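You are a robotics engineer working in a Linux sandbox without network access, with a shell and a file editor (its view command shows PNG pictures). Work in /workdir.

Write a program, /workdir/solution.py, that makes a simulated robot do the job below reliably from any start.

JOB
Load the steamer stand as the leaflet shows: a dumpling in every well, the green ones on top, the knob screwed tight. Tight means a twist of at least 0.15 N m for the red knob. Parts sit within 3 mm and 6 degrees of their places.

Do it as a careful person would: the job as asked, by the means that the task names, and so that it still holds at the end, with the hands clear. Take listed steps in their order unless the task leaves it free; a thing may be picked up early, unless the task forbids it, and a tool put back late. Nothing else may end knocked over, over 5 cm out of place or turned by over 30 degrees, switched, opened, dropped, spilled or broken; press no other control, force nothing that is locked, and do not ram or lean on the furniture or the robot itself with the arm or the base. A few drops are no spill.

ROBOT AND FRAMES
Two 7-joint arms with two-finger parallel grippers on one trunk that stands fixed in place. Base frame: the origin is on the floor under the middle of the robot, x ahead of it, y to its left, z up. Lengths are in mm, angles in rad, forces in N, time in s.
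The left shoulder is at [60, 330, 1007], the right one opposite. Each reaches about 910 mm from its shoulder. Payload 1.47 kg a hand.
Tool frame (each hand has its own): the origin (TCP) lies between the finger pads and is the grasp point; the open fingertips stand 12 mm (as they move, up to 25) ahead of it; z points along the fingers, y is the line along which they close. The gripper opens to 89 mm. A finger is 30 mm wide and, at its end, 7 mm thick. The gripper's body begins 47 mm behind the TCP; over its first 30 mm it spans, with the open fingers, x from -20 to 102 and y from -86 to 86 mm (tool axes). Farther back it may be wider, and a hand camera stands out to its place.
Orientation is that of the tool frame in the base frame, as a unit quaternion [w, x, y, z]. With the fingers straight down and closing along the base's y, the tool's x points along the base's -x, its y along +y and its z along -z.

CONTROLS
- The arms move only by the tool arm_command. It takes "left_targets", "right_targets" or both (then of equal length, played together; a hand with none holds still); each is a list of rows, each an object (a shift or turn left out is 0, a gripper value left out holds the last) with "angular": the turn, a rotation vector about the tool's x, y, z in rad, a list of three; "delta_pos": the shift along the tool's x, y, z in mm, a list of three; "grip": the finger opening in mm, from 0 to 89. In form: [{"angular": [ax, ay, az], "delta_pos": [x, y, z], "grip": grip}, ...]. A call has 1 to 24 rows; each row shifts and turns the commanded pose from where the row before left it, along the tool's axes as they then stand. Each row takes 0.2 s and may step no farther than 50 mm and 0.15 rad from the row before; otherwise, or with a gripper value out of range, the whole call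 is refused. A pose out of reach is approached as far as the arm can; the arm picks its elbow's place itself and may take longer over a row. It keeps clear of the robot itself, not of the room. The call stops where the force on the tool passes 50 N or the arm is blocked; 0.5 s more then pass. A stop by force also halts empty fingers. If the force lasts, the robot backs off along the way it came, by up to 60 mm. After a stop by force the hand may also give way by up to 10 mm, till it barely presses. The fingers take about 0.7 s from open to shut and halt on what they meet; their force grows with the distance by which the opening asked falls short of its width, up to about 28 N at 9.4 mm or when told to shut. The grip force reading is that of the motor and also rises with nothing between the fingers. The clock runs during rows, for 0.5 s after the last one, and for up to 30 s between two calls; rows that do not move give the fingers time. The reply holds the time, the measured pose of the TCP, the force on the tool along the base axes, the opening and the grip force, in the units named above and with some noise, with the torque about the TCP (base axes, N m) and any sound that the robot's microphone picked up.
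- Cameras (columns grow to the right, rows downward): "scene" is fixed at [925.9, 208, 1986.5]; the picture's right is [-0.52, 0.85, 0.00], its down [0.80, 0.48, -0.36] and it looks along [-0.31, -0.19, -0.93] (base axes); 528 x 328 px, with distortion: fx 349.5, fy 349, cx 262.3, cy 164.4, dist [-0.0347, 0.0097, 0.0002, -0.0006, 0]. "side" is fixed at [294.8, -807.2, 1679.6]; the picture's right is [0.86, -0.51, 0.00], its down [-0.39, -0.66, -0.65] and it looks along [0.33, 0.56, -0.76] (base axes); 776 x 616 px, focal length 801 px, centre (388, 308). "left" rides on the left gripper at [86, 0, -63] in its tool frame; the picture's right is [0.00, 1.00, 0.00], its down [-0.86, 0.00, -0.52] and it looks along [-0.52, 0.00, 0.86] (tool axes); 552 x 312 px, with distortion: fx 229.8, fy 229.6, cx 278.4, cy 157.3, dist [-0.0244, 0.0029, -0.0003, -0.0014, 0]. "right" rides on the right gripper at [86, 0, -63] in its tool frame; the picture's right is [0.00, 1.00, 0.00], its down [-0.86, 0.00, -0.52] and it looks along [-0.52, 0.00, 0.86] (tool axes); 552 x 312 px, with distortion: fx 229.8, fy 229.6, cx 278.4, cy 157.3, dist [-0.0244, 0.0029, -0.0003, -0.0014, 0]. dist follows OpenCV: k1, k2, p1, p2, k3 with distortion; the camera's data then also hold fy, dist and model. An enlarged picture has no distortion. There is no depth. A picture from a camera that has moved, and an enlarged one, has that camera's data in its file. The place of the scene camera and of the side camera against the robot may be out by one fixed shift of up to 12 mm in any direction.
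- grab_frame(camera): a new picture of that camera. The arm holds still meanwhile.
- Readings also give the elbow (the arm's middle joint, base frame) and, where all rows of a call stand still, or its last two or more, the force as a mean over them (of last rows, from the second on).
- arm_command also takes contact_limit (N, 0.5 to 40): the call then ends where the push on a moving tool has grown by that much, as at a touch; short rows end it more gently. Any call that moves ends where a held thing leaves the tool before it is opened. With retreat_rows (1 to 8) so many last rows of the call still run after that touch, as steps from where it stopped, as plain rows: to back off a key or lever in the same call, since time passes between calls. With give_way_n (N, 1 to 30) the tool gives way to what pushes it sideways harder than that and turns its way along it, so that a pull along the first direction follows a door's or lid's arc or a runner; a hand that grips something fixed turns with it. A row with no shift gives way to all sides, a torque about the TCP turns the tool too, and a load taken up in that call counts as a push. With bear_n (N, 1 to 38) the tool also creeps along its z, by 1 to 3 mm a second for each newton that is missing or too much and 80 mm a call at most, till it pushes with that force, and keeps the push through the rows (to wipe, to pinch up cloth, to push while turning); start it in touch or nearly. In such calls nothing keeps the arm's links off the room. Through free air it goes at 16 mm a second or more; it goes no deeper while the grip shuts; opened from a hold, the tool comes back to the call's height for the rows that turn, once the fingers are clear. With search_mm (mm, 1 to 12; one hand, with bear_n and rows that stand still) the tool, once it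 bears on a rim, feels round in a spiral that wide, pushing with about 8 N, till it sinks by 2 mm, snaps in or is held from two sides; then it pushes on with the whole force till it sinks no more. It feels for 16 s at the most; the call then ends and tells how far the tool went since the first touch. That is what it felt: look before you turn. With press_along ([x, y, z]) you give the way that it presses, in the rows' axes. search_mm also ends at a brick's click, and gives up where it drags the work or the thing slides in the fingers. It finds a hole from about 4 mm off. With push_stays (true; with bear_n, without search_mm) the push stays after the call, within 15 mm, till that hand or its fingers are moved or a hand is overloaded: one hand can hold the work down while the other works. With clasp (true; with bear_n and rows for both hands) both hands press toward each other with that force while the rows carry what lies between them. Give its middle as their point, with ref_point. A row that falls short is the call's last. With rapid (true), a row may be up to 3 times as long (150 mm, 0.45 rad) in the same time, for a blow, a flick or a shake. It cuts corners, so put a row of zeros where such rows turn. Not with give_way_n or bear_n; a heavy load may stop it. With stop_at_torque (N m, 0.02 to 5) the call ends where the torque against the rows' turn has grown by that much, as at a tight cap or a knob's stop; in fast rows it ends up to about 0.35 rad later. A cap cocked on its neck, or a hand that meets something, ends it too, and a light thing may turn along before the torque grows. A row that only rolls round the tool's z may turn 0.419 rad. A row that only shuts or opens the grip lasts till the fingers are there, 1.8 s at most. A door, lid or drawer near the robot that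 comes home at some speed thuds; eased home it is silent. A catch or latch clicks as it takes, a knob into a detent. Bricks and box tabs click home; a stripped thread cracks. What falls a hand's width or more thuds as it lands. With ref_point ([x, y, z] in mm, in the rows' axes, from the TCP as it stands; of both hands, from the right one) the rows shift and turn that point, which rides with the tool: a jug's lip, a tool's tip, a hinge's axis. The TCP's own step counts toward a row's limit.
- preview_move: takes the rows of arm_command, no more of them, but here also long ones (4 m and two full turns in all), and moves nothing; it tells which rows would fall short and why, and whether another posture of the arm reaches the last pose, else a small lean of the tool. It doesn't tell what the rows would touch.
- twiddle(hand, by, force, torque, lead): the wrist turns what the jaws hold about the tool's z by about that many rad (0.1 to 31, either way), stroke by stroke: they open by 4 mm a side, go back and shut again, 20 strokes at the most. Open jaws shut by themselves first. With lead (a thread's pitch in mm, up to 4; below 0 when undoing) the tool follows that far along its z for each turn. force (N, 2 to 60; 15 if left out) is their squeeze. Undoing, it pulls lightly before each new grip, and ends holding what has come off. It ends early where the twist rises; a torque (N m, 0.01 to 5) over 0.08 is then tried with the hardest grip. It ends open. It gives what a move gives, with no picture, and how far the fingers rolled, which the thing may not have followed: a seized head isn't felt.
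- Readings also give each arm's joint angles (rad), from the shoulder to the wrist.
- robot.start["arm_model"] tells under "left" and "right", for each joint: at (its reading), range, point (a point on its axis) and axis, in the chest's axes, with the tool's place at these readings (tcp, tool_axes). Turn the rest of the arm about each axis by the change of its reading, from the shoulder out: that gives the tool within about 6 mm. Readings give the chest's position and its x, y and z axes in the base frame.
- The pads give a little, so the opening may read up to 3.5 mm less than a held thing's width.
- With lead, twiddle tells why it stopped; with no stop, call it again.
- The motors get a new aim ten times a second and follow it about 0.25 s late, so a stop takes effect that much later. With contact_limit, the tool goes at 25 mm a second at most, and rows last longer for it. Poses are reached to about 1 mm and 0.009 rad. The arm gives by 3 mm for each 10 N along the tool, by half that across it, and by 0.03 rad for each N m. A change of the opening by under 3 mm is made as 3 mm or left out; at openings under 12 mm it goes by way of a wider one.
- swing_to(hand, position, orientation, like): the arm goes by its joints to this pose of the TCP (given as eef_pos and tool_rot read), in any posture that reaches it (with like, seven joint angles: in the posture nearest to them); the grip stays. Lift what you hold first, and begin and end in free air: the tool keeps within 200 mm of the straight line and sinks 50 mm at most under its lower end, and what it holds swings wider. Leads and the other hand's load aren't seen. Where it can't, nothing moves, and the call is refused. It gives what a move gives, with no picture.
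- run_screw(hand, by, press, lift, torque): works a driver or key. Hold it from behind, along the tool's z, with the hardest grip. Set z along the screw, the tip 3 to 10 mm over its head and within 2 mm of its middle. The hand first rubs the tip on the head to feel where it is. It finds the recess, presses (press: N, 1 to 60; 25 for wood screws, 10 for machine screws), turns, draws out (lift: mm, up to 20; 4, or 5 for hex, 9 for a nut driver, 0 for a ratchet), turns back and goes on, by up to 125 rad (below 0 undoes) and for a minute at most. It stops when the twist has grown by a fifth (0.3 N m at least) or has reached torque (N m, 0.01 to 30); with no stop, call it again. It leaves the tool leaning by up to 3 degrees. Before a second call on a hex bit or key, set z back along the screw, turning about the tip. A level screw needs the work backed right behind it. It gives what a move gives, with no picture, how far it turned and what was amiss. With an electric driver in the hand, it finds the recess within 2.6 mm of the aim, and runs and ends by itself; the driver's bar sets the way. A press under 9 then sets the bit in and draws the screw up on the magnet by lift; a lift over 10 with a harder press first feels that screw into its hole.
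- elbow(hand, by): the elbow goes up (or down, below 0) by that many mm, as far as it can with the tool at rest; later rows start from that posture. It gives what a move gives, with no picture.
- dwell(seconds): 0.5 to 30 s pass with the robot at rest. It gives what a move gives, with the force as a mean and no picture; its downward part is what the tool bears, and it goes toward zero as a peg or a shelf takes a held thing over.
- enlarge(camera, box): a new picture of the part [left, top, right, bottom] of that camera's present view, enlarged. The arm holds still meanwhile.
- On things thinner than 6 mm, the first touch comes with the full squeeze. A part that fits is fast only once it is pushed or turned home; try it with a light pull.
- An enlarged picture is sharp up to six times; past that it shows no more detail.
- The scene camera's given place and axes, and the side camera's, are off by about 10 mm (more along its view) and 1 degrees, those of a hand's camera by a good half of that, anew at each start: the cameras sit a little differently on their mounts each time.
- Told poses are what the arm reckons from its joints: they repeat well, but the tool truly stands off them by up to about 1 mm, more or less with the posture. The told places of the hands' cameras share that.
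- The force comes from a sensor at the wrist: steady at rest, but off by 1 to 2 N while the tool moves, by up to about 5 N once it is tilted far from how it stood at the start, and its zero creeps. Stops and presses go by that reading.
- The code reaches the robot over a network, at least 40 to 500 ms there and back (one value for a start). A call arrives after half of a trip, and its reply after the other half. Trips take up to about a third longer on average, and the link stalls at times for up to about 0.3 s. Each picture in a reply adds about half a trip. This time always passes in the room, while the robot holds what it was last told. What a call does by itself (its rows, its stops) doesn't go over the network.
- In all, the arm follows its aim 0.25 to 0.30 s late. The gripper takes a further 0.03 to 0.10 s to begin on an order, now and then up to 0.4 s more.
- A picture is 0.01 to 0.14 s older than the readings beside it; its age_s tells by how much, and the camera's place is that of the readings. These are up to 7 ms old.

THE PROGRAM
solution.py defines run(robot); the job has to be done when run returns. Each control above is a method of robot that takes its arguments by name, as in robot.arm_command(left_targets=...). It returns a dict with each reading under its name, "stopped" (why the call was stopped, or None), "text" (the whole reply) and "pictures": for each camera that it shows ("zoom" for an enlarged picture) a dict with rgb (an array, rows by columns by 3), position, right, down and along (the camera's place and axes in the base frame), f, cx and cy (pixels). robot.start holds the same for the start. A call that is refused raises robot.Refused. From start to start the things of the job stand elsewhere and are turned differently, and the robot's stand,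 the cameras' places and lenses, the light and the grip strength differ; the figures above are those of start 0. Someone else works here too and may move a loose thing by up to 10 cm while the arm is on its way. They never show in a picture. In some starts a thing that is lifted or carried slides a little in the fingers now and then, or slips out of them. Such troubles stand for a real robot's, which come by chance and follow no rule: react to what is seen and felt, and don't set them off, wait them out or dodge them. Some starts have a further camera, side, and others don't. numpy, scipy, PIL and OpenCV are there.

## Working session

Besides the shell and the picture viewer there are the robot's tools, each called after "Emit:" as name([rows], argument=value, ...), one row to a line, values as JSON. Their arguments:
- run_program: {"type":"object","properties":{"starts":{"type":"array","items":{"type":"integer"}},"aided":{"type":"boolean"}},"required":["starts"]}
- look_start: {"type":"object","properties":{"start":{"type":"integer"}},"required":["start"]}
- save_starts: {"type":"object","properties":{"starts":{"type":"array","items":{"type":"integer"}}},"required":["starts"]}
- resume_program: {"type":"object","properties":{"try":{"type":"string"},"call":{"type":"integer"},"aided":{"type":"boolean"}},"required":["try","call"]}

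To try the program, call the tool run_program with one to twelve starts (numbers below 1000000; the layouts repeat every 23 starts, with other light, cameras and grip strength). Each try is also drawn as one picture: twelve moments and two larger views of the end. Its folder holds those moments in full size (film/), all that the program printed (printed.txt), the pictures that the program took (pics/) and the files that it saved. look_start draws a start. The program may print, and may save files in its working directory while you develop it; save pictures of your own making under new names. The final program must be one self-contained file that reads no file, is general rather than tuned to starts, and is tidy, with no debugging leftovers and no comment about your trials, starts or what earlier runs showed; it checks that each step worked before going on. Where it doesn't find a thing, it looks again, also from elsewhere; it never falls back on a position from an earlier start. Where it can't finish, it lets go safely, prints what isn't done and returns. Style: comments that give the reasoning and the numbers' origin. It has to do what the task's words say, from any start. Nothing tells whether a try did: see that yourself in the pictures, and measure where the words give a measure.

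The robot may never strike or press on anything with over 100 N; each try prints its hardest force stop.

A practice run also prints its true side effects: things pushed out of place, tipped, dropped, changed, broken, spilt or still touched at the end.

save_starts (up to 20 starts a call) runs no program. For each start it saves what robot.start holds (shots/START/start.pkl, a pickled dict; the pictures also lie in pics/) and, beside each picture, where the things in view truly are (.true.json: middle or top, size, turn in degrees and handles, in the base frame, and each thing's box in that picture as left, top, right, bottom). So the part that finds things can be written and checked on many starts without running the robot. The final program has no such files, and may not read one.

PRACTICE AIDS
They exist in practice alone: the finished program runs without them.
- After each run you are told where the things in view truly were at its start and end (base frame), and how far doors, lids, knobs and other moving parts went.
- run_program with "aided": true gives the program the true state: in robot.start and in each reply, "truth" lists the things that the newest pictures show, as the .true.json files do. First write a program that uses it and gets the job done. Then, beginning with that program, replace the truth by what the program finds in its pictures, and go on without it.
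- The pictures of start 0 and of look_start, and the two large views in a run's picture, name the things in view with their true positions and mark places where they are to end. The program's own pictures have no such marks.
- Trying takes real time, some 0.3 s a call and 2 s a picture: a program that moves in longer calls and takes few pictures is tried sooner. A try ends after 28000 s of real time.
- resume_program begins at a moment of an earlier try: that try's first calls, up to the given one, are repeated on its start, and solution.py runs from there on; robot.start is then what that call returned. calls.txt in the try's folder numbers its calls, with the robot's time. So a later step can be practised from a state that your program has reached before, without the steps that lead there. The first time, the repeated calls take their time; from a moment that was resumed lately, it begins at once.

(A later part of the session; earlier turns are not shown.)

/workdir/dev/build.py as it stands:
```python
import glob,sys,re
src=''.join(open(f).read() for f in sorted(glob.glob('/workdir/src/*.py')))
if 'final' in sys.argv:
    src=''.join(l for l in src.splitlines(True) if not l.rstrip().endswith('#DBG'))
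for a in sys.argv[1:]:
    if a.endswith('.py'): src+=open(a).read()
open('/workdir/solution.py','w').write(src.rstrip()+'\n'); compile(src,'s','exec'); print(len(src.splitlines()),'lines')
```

Emit:
resume_program(try="056_start232", call=144)

```text
start 232: the program ran to its end; ended at 491 s after 189 calls; force stops 0; side effects: none; picture: runs/059_start232/film.png
truly, at the start (base frame, mm): steamer stand middle [578.0, -10.0, 853.0], turned -90.0 degrees; short spacer middle [703.0, -204.0, 769.0], turned 83.0 degrees; steamer plate middle [581.0, 487.0, 777.0], turned 87.0 degrees; wheat dumpling middle [630.0, -201.0, 783.0], turned 73.0 degrees; wheat dumpling middle [559.0, -341.0, 783.0], turned 71.0 degrees; wheat dumpling middle [556.0, -136.0, 783.0], turned -108.0 degrees; wheat dumpling middle [626.0, -268.0, 783.0], turned 137.0 degrees; long spacer middle [680.0, -239.0, 788.0], turned 70.0 degrees; steamer plate middle [516.0, 302.0, 777.0], turned -70.0 degrees; wheat dumpling middle [561.0, -420.0, 783.0], turned 123.0 degrees; wheat dumpling middle [490.0, -270.0, 783.0], turned -154.0 degrees; wheat dumpling middle [481.0, -345.0, 783.0], turned 101.0 degrees; wheat dumpling middle [559.0, -196.0, 783.0], turned -101.0 degrees; long spacer middle [467.0, -18.0, 788.0], turned 90.0 degrees; steamer plate middle [600.0, 154.0, 777.0], turned -50.0 degrees; spinach dumpling middle [465.0, -106.0, 783.0], turned 131.0 degrees
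truly, at the end (base frame, mm): steamer stand middle [578.0, -10.0, 853.0], turned -90.0 degrees; short spacer middle [578.0, -11.0, 792.0], turned -128.0 degrees; steamer plate middle [581.0, 487.0, 777.0], turned 87.0 degrees; wheat dumpling middle [630.0, -201.0, 783.0], turned 73.0 degrees; wheat dumpling middle [559.0, -341.0, 783.0], turned 71.0 degrees; wheat dumpling middle [556.0, -136.0, 783.0], turned -108.0 degrees; wheat dumpling middle [626.0, -268.0, 783.0], turned 137.0 degrees; long spacer middle [680.0, -239.0, 788.0], turned 70.0 degrees; steamer plate middle [516.0, 302.0, 777.0], turned -70.0 degrees; wheat dumpling middle [561.0, -420.0, 783.0], turned 123.0 degrees; wheat dumpling middle [490.0, -270.0, 783.0], turned -154.0 degrees; wheat dumpling middle [481.0, -345.0, 783.0], turned 101.0 degrees; wheat dumpling middle [559.0, -196.0, 783.0], turned -101.0 degrees; long spacer middle [467.0, -18.0, 788.0], turned 90.0 degrees; steamer plate middle [578.0, -10.0, 811.0], turned 90.0 degrees; spinach dumpling middle [465.0, -106.0, 783.0], turned 131.0 degrees
Not finished: probe ends.
Still to go on: wheat dumpling, wheat dumpling, wheat dumpling, wheat dumpling, long spacer, plate, wheat dumpling, wheat dumpling, wheat dumpling, wheat dumpling, long spacer, plate, green dumpling, green dumpling, green dumpling, green dumpling, short spacer, knob.
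real 271
```

```bash
cd /workdir && python3 dev/build.py final && cp solution.py tmp/final_v5.py && python3 -m py_compile solution.py && wc solution.py src/*.py && awk 'length>120' solution.py | wc -l && grep -n "dbg\|pickle" solution.py | head; ls runs | tail -15; cat runs/058_start224/printed.txt | tail -30
```

```text
2262 lines
  2262  15449 120843 solution.py
   123    512   3927 src/a_basics.py
   274   1858  14644 src/b_arm.py
   201   1391  11339 src/c_camera.py
   321   2199  16281 src/d_shapes.py
   249   1856  15506 src/e_scene.py
   256   2065  14788 src/f_plan.py
   906   6308  51577 src/g_job.py
  4592  31638 248905 total
0
053_start222
054_start222
055_start222
056_start224
056_start225
056_start226
056_start227
056_start228
056_start229
056_start230
056_start231
056_start232
056_start245
058_start224
059_start232
Step 8: the plate has shifted in the fingers.
Step 8: a part slipped out of the fingers.
Not finished: probe ends.
Still to go on: wheat dumpling, wheat dumpling, wheat dumpling, long spacer, plate, green dumpling, green dumpling, green dumpling, green dumpling, short spacer, knob.
real 184
```

```bash
cd /workdir && head -c 7000 runs/058_start224/dbg.txt; echo; head -60 runs/058_start224/calls.txt | cut -c1-200 | tail -5; wc -l runs/058_start224/calls.txt
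```

```text
  held [-0.25 65.87 47.63] moved [-0.25 -6.13 26.49] turn [15.6   0.01  0.  ] 24 6.0 
!!! Step 8: the plate has shifted in the fingers.
   !! left stopped in row 10 (left hand): the held thing left the tool; the commanded pose is now the measured one [] [612.  140.7 955.7] [-0.5  0.4 -0.6]
!!! Step 8: a part slipped out of the fingers.
survey [629.25  -8.29 775.  ] 20 [('wheat', [0.98, 0.89, 0.87, 0.94, 0.57]), ('green', [0.84, 0.93, 0.84, 0.85]), ('short', [0.96]), ('long ', [0.94]), ('knob', [0.88]), ('plate', [70.0])]
8 plate left [596. 511. 777.] tilt 0 pitch 0 [ 0.  72.  24.6] ('final', np.float64(857.5), 0) mark -0.0 clock 643.5
  hover [0.27 0.07 0.33] 24 
   settle [-1.64  0.12 -0.8 ] [ 0.46 -0.78  0.4 ] [0.46 0.12 0.5 ] 
  grip 6.5 27.5 err [0.51 0.3  0.8 ]
  held [ 0.03 68.98 28.19] moved [ 0.66 -2.63  5.86] turn [ 5.62 -0.06  0.04] 24 6.0 
  rim [-1.5  -0.34  0.  ] 0.49 
  rod [ 1.62 -0.86 -0.  ] 0.84 [629.37  -9.48 932.  ]
  held [-0.13 69.1  28.85] moved [-0.16  0.12  0.66] turn [0.24 0.08 0.01] 24 6.0 
   settle [0.89 0.76 0.74] [-0.21  0.06 -0.46] 
  held [-0.07 68.98 29.17] moved [ 0.07 -0.12  0.32] turn [0.29 0.01 0.  ] 24 6.0 
  enter [0. 0.] True [ -0.11  -0.34 -10.96] [-0.2  0.6 -2. ] [-0.1  0.2]
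  down [ 0.29 -0.14  2.64] [-0.8  0.9 -0.7]
  seated [-0.2   0.72 -0.06] 18 tilt 2.2 yaw 45.0 
     lead 0.0 0 0 0.9
     lead 0.3 0 0 0.89
  inspect wheat dumpling [ 609.8  -197.23  783.5 ] tilt 0 0 match 0.89 0.83 
9 wheat dumpling right [ 610. -197.  784.] tilt 0 pitch 0 [ 5.   0.  24.4] ('final', np.float64(867.5), 0) mark -1.6 clock 752.5
  hover [-0.01  0.9   0.  ] 0.88 
   settle [ 1.23 -0.07 -0.  ] [ 0.13 -0.17  0.3 ] 
  grip 35.1 3.0 err [-0.17 -0.07  0.3 ]
  vents 45.0 12
  held [ 4.92  0.02 17.92] moved [-0.28  0.02 -0.28] turn [ 0.42  0.85 -0.  ] 0.78 35.1 
  well [660.69  22.05 852.97] [1.1  0.42] 12
   settle [-1.12  0.01 -0.52] [-0.22  0.31 -0.32] 
  lowered [-0.02  0.51  0.88] [ 0.  -0.5  0.6]
  placed [-0.16  1.31  0.  ] 0.9 

56 70.8 s enlarge
57 72.9 s arm_command
58 73.0 s enlarge
59 73.2 s enlarge
60 75.2 s arm_command
572 runs/058_start224/calls.txt
```

```bash
cd /workdir && sed -n 1,470p src/g_job.py
```

```text
# ----------------------------------------------------------------------------------------------
# The job
# ----------------------------------------------------------------------------------------------
LEAFLET = [SHORT, PLATE, *[WHEAT] * 4, LONG, PLATE, *[WHEAT] * 4, LONG, PLATE, *[GREEN] * 4, SHORT, KNOB]
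TWIST = 0.2            # N m: midway between the 0.15 asked for and the 0.25 at which the loaded stand turns along
ATTEMPTS = 24          # for each step; a dumpling that lies on its top takes four even if all goes well
PLAIN = 0.7            # a find that matches better is real: flour or print bears out two thirds of a shape at most
TURNS = np.arange(0, 360, 15)
WHOLE, CLEAR = [0, 0, 552, 312], [140, 40, 416, 196]      # a hand camera's view, and the part free of fingers
SCAN = [(151, (100, 300, 500)), (15, (600, 400, 200, 0)), (-131, (100, 300, 500))]     # that part lies 58 mm ahead


class Job:
    def __init__(self, robot):
        self.robot = robot
        self.arms = [Arm(robot, "left"), Arm(robot, "right")]
        self.table = Table()
        self.loose = []            # the parts that are still to be put on
        self.phantoms = []         # parts that a close look did not bear out: moved since, or flour or print
        self.shunned = []          # places on the board where a part could not be set down
        self.stand = None
        self.home = None           # the stand in its own place, while it has been carried aside
        self.load = []             # the parts on the stand, in order
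        self.stale = True          # whether things may lie otherwise than is known
        self.plan = None           # the last plan on which a part was picked up
        self.rng = np.random.default_rng(0)

    # ---- the state of the stand ----
    @property
    def tier(self):
        """The topmost plate on the stand."""
        return next((thing for thing in self.load[::-1] if thing.kind is PLATE), None)

    @property
    def done(self):
        """How many of the leaflet's steps have been seen to have worked."""
        return sum(thing.sure for thing in self.load)

    def wanted(self, kind):
        return LEAFLET[len(self.load):].count(kind)

    def seat(self, kind):
        """A part of this kind as it would sit next on the rod.  The leaflet has the wells on the diagonals."""
        height = sum(HUB if t.kind is PLATE else t.kind.height for t in self.load if t.kind not in DUMPLINGS)
        yaw = bearing(self.tier.frame[:, 0]) if self.tier else 45.0
        return standing(kind, self.stand.centre, BOARD_Z + FOOT.height + height, yaw)

    def empty_wells(self):
        filled = [t.centre for t in self.load if t.kind in DUMPLINGS and t.centre[2] > self.tier.centre[2]]
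        return [well for well in self.tier.place(WELLS) if all(apart(well, centre) > 20 for centre in filled)]

    def shift_stand(self, point, yaw=0.0):
        R = turn(UP, yaw)
        shift = (point - R @ self.stand.centre) * [1, 1, 0]
        self.stand, *self.load = (thing.carried(shift, R) for thing in (self.stand, *self.load))

    def room(self, without=None):
        return Room(self.table, [thing for thing in (self.stand, *self.load, *self.loose) if thing is not without])

    # ---- getting about ----
    def park(self, arm):
        self.let_go(arm)
        self.climb(arm)
        arm.retire()

    def make_way(self, arm):
        """Before an arm sets out: the other one steps aside, and a cramped posture is undone."""
        self.park(self.arms[arm is self.arms[0]])
        if arm.cramped:
            self.park(arm)

    def climb(self, arm):
        """Up to where the hand passes over the rod."""
        if arm.p[2] < ROD_TOP + 45:
            over = np.r_[min(arm.p[0], self.stand.centre[0] + 60), arm.p[1], 1010]
            try:
                self.travel(arm, arm.tucked(over, arm.R), arm.R)
            except Stuck:
                self.wriggle(arm)

    def wriggle(self, arm):
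        """With a joint at its end, gain height by whatever small shifts and turns the arm can still make."""
        room, boxes, t = self.room(), arm.boxes(arm.gap), np.linspace(0, 1, 9)[:, None]
        for _ in range(100):
            # Mostly a roll, since joint 7 is the one with the least to spare.
            shift, spin = self.rng.normal(35 * UP, (20, 20, 10)), self.rng.normal(0, (0.12, 0.12, 0.4))
            ps, Rs = arm.p + t * shift, arm.R @ Rotation.from_rotvec(t * spin).as_matrix()
            free = room.clearance(arm, ps, Rs, boxes, 12)
            if free.min() > free[0] - 1 and Rs[-1, 2, 2] < max(arm.R[2, 2], -0.7) and arm.reaches(ps[-1], Rs[-1]):
                with suppress(Stuck):
                    arm.follow(ps, Rs, step=25)
            if arm.p[2] > arm.SWING_HEIGHT - 35:
                return
        if arm.p[2] < ROD_TOP + 45:
            raise Stuck(f"the {arm.name} arm can't get free")

    def travel(self, arm, p, R, opening=None):
        """To a pose by a way that clears all that is known to stand about."""
        gap = arm.gap if opening is None else opening
        if gap < arm.gap - 3:
            arm.grip(opening)
        room, step = self.room(), 49
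        legs = room.route(arm, p, R, arm.boxes(gap))
        if arm.held:
            legs, step = room.kept_low(arm, legs, arm.boxes(gap)), 30
        try:
            for leg in legs:
                last = leg is legs[-1]
                if last or np.linalg.norm(leg[0][-1] - arm.p) > 1 or not np.allclose(leg[1][-1], arm.R, atol=0.01):
                    arm.follow(*leg, step=step, rest=2 * last, grip=opening if leg is not legs[0] else None)
                if leg is legs[1]:
                    arm.lift_elbow()
        except Stuck:
            arm.dead_ends.append((p, R))
            raise

    def overhead(self, arm, x, y, slant=0.0):
        """The camera 340 mm over this place on the board: the fingers then clear the rod by 45 mm."""
        arm.fly(*arm.camera.pose_for(np.array([x, y, BOARD_Z + 340]), 0, 180, slant))

    # ---- looking round ----
    def get_bearings(self):
        """Calibrate the cameras and find the board."""
        views = []
        for arm in self.arms:
            arm.retire()
        for arm in self.arms:
            for x, y, enough in (740, 260, 0.64), (620, 260, 0.64), (700, 120, 0.55), (700, 420, 0.45):
                # Each place gives the fingers another background, and so does each new round.
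                self.overhead(arm, x - self.rng.uniform(0, 20), arm.side * y)
                if arm.camera.calibrate() >= enough:
                    break
            else:
                raise Lost(f"the {arm.name} camera does not see its fingers clearly")
            self.overhead(arm, 620, arm.side * 260)
            views.append(arm.camera.shoot(WHOLE))
            measure_tint(arm.camera, views[-1:])
            self.park(arm)
        self.table.find_board(views)

    def scan(self, rows, slant=0.0):
        """Overlapping close views, each 230 mm by 408, and wide ones of what stands behind the board.

        Rows give the camera's places from the board's middle.  Later scans are offset, to see other sides."""
        views, wide = [], []
        middle = self.table.middle + [0, 0 if self.stand is None else self.rng.uniform(-40, 40)]
        for arm in self.arms:
            self.make_way(arm)
            self.climb(arm)
            arm.grip(89)
            for x, ys in rows:
                for y in ys:       # any nearer, and the wrist would meet the trunk
                    self.overhead(arm, max(middle[0] + x, 440), middle[1] + arm.side * y, slant)
                    views.append(arm.camera.shoot(CLEAR))
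                    if x > Table.HALF[0]:
                        wide.append(arm.camera.shoot(WHOLE))
            if not slant:
                measure_tint(arm.camera, [view for view in views if view.camera is arm.camera and view.C[0] > 500])
            self.park(arm)
        return views, wide

    def survey(self):
        """Find the stand, the loose parts and the furniture anew."""
        views, wide = self.scan(SCAN)
        if self.stand is None:
            self.table.find_board(views + wide)
        plates = self.table.find_plates(views)
        self.find_stand(views, plates)
        found = plates + self.table.find_parts(views, plates, self.tier)
        # A part that has rolled under the rim of a bowl shows only at a slant.
        if any(sum(t.kind is kind and t.match > 0.65 for t in self.sift(found)) < self.wanted(kind) for kind in SMALL):
            views += self.scan([(70, (400, 200, 0))], -8)[0]
            found = plates + self.table.find_parts(views, plates, self.tier)
        self.loose = list(self.sift(found))
        dbg('survey', self.stand.centre, len(views), [(k.name[:5], [round(float(t.match), 2) for t in self.loose if t.kind is k]) for k in (*SMALL, PLATE)])  #DBG
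        self.table.find_furniture(views + wide, [self.stand, *self.loose])

    def sift(self, found):
        """The loose ones among these parts, with what is known of them from before."""
        for thing in found:
            at_its_place = lambda things, reach: [
                t for t in things if t.kind is thing.kind and np.linalg.norm(t.centre - thing.centre) < reach]
            if known := at_its_place(self.loose, 5):
                yield known[0]
            elif not at_its_place(self.load, 12) and not self.on_rod(thing):
                # At the outset a part well inside the board stands; one at its edge, or a new one, may have tumbled.
                sure = not self.loose + self.load and tilt_of(thing.axis) < 10 and self.table.inset(thing.centre) > 9
                yield replace(thing, sure=thing.sure or sure and thing.match > PLAIN,
                              match=thing.match - 0.3 * len(at_its_place(self.phantoms, 15)))

    def weed(self):
        """Forget the faint finds of a kind whose parts are all accounted for, lest they hem a real part in."""
        plain = [t for t in self.loose if t.sure or t.match > PLAIN]
        lacking = [kind for kind in GRIPS if sum(t.kind is kind for t in plain) < self.wanted(kind)]
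        self.loose = [t for t in self.loose if t in plain or t.kind in lacking]

    def find_stand(self, views, plates):
        tier = self.tier
        sought = (PLATE, tier.bottom(), [tier.centre]) if tier else (FOOT, BOARD_Z)
        for disc_fit, near in self.table.discs(views, *sought):
            if disc_fit.match > 0.3 and self.table.inset(disc_fit.centre) > 0 and all(
                    apart(disc_fit.centre, plate.centre) > 70 for plate in plates):
                self.stand = self.stand or standing(FOOT, disc_fit.centre, BOARD_Z)
                self.shift_stand(disc_fit.centre)
                if tier:
                    fit = best_match(fit_vents(near, replace(self.tier, frame=frame), (3, 3, 0.5, 0.5, 20))
                                     for frame in tier.frame @ turn(UP, (0, 15, -15, 30, -30, 45)))
                    self.shift_stand(disc_fit.centre, wrap(bearing(fit.frame[:, 0]) - bearing(tier.frame[:, 0]), 90))
                return
        raise Lost("the stand is not to be seen")

    def snap(self, arm, point, radius):
        """A close view of a point, without what the rod and the parts hide there."""
        view = arm.camera.shoot_at(point, radius)
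        rod = lathe([(5.5, BOARD_Z), (5.5, ROD_TOP + 1)]) + self.stand.centre * [1, 1, 0]
        sight, distance = unit(point - view.C), np.linalg.norm(point - view.C)
        depth = (rod - view.C) @ sight
        view.cover(rod[(depth > 10) & (depth < distance - 12)])
        for thing in self.load + self.loose:
            if thing.kind is not PLATE and 40 < (thing.centre - view.C) @ sight < distance - 25:
                view.cover(thing.place(thing.kind.shell))
        LOG.append(('cover', view.n, cv2.imencode('.png', view.covered.astype(np.uint8))[1]))  #DBG
        return view

    def swap(self, old, new):
        self.loose[self.loose.index(old)] = new
        return new

    def strike_off(self, thing):
        self.loose.remove(thing)
        self.phantoms.append(thing)
        raise Lost(f"a {thing.kind.name} is not where it was")

    def look_round(self, thing, slants):
        """Close views of a thing from ever other sides, at the first of these slants where there is room."""
        room, options = self.room(thing), []
        for arm in self.arms:
            for rank, slant in enumerate(slants):
                for distance in 170, 220, 280:
                    ps, Rs = arm.camera.pose_for(thing.centre, distance, TURNS, slant)
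                    marks = room.rate(arm, ps, Rs, 60, np.tile(-UP, (len(ps), 1)), 12, 5)
                    cost = rank + distance / 100 + apart(arm.shoulder, thing.centre) / 300
                    marks += 0.3 * self.rng.random(len(ps)) - cost
                    options += [(mark - 8 * room.hidden(thing, p + R @ arm.camera.place), arm, p, R)
                                for p, R, mark in zip(ps, Rs, marks) if mark > -np.inf]
        if not options:
            raise Trouble(f"there is no room to look at the {thing.kind.name}")
        while options:
            _, arm, p, R = options.pop(np.argmax([option[0] for option in options]))
            self.make_way(arm)
            self.travel(arm, p, R, 60)
            yield self.snap(arm, thing.centre, max(thing.kind.radius + 18, 34))
            sight = R @ CAMERA_AXES[:, 2]
            options = [(mark - 5 * (sight @ Q @ CAMERA_AXES[:, 2]) ** 2 - (other is not arm), other, q, Q)
                       for mark, other, q, Q in options]

    def on_rod(self, thing):
        """A loose part can't come nearer to the rod's axis than its own radius and the rod's."""
        return apart(thing.centre, self.stand.centre) < thing.kind.radius + ROD.radius - 1

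    def plates_under(self, thing):
        """The plate in which a small part lies, be it loose or the stand's top one; a list of one or none."""
        return [t for t in (self.tier, *self.loose) if t and t.kind is PLATE
                and apart(thing.centre, t.centre) < PLATE.radius and thing.centre[2] > t.centre[2]][:1]

    def inspect(self, thing):
        """Find out which way up a part lies."""
        floors = self.table.floors(thing.centre, self.plates_under(thing))
        if apart(thing.centre, self.stand.centre) < FOOT.radius:
            floors = [max(*floors, BOARD_Z + FOOT.height)]
        if thing.kind in DUMPLINGS:      # its flat base shows only from low down
            views, fit = [], replace(thing, match=0.0)
            for view in islice(self.look_round(thing, (72, 62, 45, 25)), 4):
                views.append(view)
                fit, lead = dumpling_pose(views, thing)
                dbg('     lead', round(lead, 2), round(tilt_of(fit.axis)), round(bearing(fit.axis)), round(fit.match, 2))  #DBG
                if lead > 0.08:
                    break
        else:
            views = list(islice(self.look_round(thing, (45, 60, 25)), 2))
            fit = best_pose(views, thing.kind, thing.centre, floors, 0.9)
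        lift = min((floor - fit.bottom() for floor in floors), key=abs)      # the floors are known better than that
        fit.centre = fit.centre + UP * lift * (abs(lift) < 4)
        dbg('  inspect', thing.kind.name, fit.centre, 'tilt', round(tilt_of(fit.axis)), round(bearing(fit.axis)), 'match', round(fit.match, 2), round(coloured_share(views, fit), 2), off(fit)); LOG.append(('fit', 'inspect', [v.n for v in views], pack(fit), pack(thing), floors, true(fit)))  #DBG
        if fit.match < 0.4 or coloured_share(views, fit) < 0.25 or self.on_rod(fit):
            self.strike_off(thing)
        return self.swap(thing, replace(thing, centre=fit.centre, frame=fit.frame, sure=True))

    def strays(self):
        """The parts that have fallen into a plate, less the finds that close looks have twice failed to bear out."""
        return [t for kind in SMALL for t in self.stock(kind) if self.plates_under(t) and (t.sure or t.match > 0.25)]

    def adopt(self, kind):
        """Whether a dumpling that was left or dropped on the top plate proves to sit in a well, as it should."""
        for thing in [t for t in self.stock(kind) if kind in DUMPLINGS and self.tier in self.plates_under(t)]:
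            thing = thing if thing.sure else self.inspect(thing)
            # The collar leaves it 2 mm of play; one that rides on the collar is at least 5 mm off.
            if tilt_of(thing.axis) < 10 and min(apart(well, thing.centre) for well in self.empty_wells()) < 3.5:
                self.loose.remove(thing)
                self.load.append(thing)
                return True
        return False

    # ---- choosing ----
    def final_goals(self, kind):
        seat = self.seat(kind)
        frames = [(frame, 0, 0) for frame in turn(UP, TURNS)]
        if kind in DUMPLINGS:      # the farthest well first: it has the fewest ways to be reached
            well = max(self.empty_wells(), key=lambda well: min(apart(well, arm.shoulder) for arm in self.arms))
            # Where the hand can't get past the rod, the dumpling may lean towards the robot and drop the last bit.
            poses = [(np.eye(3), 0, 0), (np.eye(3), 4, 1.5)] + [
                (turn(heading(pivot), 10), drop, 1 + drop / 4) for pivot in (225, 270, 315) for drop in (3, 7)]
            frames = [(lean @ frame, drop, cost)
                      for lean, drop, cost in poses for frame in turn(UP, np.arange(0, 360, 10))]
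            return Goals([(well + UP * kind.height / 2, 0)], frames, BACK, True)
        if kind is KNOB:
            frames += [(turn(heading(270), 2) @ frame, 0, 2) for frame in turn(UP, TURNS)]      # 8 mm more reach
            return Goals([(standing(kind, seat.centre, ROD_TOP - 10).centre, 0)], frames, 20, True)
        if kind is PLATE:
            frames = [(seat.frame @ turn(UP, yaw), 0, 0) for yaw in range(45, 360, 90)]
        drops = (0,) if kind is PLATE else (2, 8, 14, 20)      # a spacer may slide the last bit by itself
        places = [(seat.centre + UP * drop, drop / 10) for drop in drops]
        return Goals(places, frames, ROD_TOP + 15 - seat.bottom(), True)

    def spare_goals(self, thing, anyhow):
        """Free places on the board, where a part is set down to be taken again in a better way."""
        kind = thing.kind
        points = Table.GRID[::6, ::6].reshape(-1, 2)
        points = points[self.table.inset(points) > kind.radius + 18]
        others = [t for t in (self.stand, self.home or self.stand, *self.loose) if t is not thing]
        free = np.min([apart(points, t.centre[:2]) - t.kind.radius - kind.radius - 12 * (t.kind is FOOT)
                       for t in others], 0)
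        far = np.max([apart(points, arm.shoulder[:2]) for arm in self.arms], 0)
        costs = np.where(free > 12, np.maximum(60 - free, 0) / 20 + np.maximum(far - 630, 0) / 25, np.inf)
        if tilt_of(thing.axis) > 50:       # it may roll by 40 mm, and must not get to the table's edge
            costs += np.maximum(self.table.before(points) + 85, 0) / 12
        places = [(np.r_[thing.centre[:2], BOARD_Z], -1)] if kind is PLATE else []       # it fitted where it lay
        while len(places) < 4 and costs.min() < np.inf:
            i = costs.argmin()
            places.append((np.r_[points[i], BOARD_Z], costs[i]))
            costs[apart(points, points[i]) < 45] = np.inf
        places = [(place, cost + 3 * sum(apart(place, q) < 30 for q in self.shunned)) for place, cost in places]
        # A dumpling rights itself from up to 45 degrees, and has another rest at 71.
        tilts = {0: 0, 28: 0.8} if kind in DUMPLINGS else {0: 0}
        if tilt_of(thing.axis) > 110:      # too far to be turned upright in one move
            tilts |= {71: 2.5, 85: 3.5} if kind in DUMPLINGS else {90: 3}
        if anyhow:                         # as it lies, only out of its corner
            tilts.setdefault(round(tilt_of(thing.axis)), 4)
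        frames = []
        for tilt, cost in tilts.items():
            for frame in (turn(UP, TURNS)[:, None] @ turn((0, 1, 0), sorted({tilt, -tilt}))).reshape(-1, 3, 3):
                lift = -Thing(kind, np.zeros(3), frame).bottom()
                frames += [(frame, lift + drop, cost + drop / 3) for drop in ((0, 4) if kind in DUMPLINGS else (0,))]
        return Goals(places, frames, LOW, False)

    def best_plan(self, thing, goals, least, room=None):
        room = room or self.room(thing)
        plans = [plan_move(arm, thing, room, goals, least, self.rng) for arm in self.arms]
        return max(filter(None, plans), key=lambda plan: plan.mark - 0.5 * plan.arm.parked, default=None)

    def stock(self, kind):
        """As many loose parts of a kind as are still wanted, the surest first."""
        return sorted((t for t in self.loose if t.kind is kind), key=lambda t: -t.match - t.sure)[:self.wanted(kind)]

    def choose(self, kind):
        """A plan for the next part, or None.  Straight to the stand if there is room, else by way of the board."""
        self.weed()
        things = self.stock(kind)
        if not things:
            raise Lost(f"no {kind.name} is to be seen")
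        # The nearest first, which makes room round the stand.
        things.sort(key=lambda t: (t.misses, not t.sure, apart(t.centre, self.stand.centre)))
        ready = [t for t in things if t.sure and tilt_of(t.axis) < 10]
        for least, final in product(CLEARANCES, (True, False)):
            if not final and any(t.moves > 1 for t in ready) and least > CLEARANCES[-1]:
                continue         # one stands in the open already, so it is the goal that is tight
            for thing in things:
                if not thing.sure and not (ready and final):
                    self.inspect(thing)
                    return self.choose(kind)       # afresh, since this one may now go straight to the stand
                # Only a dumpling that has been seen to stand goes into a well.
                if final and not (thing in ready if kind in DUMPLINGS else thing.sure):
                    continue
                goals = self.final_goals(kind) if final else self.spare_goals(thing, least <= 2 and not thing.moves)
                if plan := self.best_plan(thing, goals, least):
                    return plan
        return None

    def fetch(self, thing):
        """A plan to bring a part to a free place on the board, or None."""
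        thing = thing if thing.sure else self.inspect(thing)
        plans = (self.best_plan(thing, self.spare_goals(thing, least <= 2), least) for least in CLEARANCES)
        return next(filter(None, plans), None)

    def clear_plates(self):
        """A plan to take out what has fallen into a plate, before it is buried; None if nothing has."""
        plan = next(filter(None, map(self.fetch, self.strays())), None)
        for thing in [] if plan else self.strays():
            thing.sure = False       # another look may show a little more room
            raise Trouble(f"a {thing.kind.name} has fallen into a plate, where it can't be reached")
        return plan

    def forestall(self):
        """A plan to fetch a part that the loaded stand would put out of reach, or None if there is no such part."""
        plates = [standing(PLATE, self.stand.centre, z) for z in np.arange(BOARD_Z + 31, ROD_TOP - PLATE.height, 23)]
        tower = Room(self.table, [self.stand, *plates])
        for thing in (t for kind in SMALL for t in self.stock(kind)):
            if not thing.moves and thing.misses < 2 and apart(thing.centre, self.stand.centre + [150, 0, 0]) < 230:
                thing = thing if thing.sure or self.table.inset(thing.centre) > 0 else self.inspect(thing)
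                if not self.best_plan(thing, self.spare_goals(thing, True), 2, tower) and (plan := self.fetch(thing)):
                    return plan
        return None

    def next_plan(self, kind):
        """What to pick up next; None if the stand has to be carried aside or back first."""
        if self.home:
            things = [t for other in SMALL for t in self.stock(other) if other is kind and not t.moves
                      or apart(t.centre, self.home.centre) < PLATE.radius + other.radius]
            return next(filter(None, map(self.fetch, things)), None)
        # With the first plate on, the stand is still low and there is room on the board.
        return self.clear_plates() or len(self.load) == 2 and self.forestall() or self.choose(kind)

    # ---- carrying the stand aside, for a part that has rolled against it ----
    def rod_grasp(self, shift):
        """The arm and its pose to carry the stand this far by the rod's tip, or None."""
        p = np.r_[self.stand.centre[:2], ROD_TOP + fingertip(ROD_GRIP.width) - ROD_GRIP.bites[0]]
        room, Rs, ways = self.room(), attitude(TURNS), np.tile(-UP, (len(TURNS), 1))
        marks = np.array([sum(room.rate(arm, np.tile(q, (len(Rs), 1)), Rs, ROD_GRIP.opening, ways, 20, 1)
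                              for q in (p, p + shift)) for arm in self.arms])
        i, j = np.unravel_index(marks.argmax(), marks.shape)
        return (self.arms[i], p, Rs[j]) if marks[i, j] > -np.inf else None

    def carry_stand(self, place):
        grasp = self.rod_grasp((place - self.stand.centre) * [1, 1, 0])
        if not grasp:
            raise Lost("the stand's rod can't be reached")
        arm, p, R = grasp
        arm.jaws = ROD_GRIP
        self.make_way(arm)
        self.view_rod(arm, R)
        p[:2] = self.stand.centre[:2]
        self.travel(arm, p + 20 * UP, R, ROD_GRIP.opening)
        arm.settle()
        self.stale = True
        try:
            free = arm.force[2]
            if arm.creep(p):
                arm.settle()
                arm.grip(ROD_GRIP.closed)
            if abs(arm.gap - ROD_GRIP.width) > 3:
                raise Lost("the fingers missed the rod")
            # Dragged by its tip it would fall over, so it is lifted just off the board, or till the hand bears
            # 11 N: a full stand weighs about as much as the 14 N payload.
            lift = 2
            while lift < 9 and free - arm.force[2] < 11:
                lift += 1
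                arm.line(p + lift * UP, rest=3)
            end = np.r_[place[:2], p[2]]
            for q in np.linspace(p, end, math.ceil(apart(p, end) / 15) + 1):
                arm.line(q + lift * UP, step=5, rest=3)
                dbg('  carry', arm.at, arm.force, arm.gap)  #DBG
                if free - arm.force[2] < 2:
                    raise Lost("the stand does not hang in the fingers")
            arm.line(end, step=2, rest=2)
        finally:
            arm.way_out = arm.p + 20 * UP
            self.shift_stand(arm.p)
        arm.grip(ROD_GRIP.opening)
        self.withdraw(arm)
```

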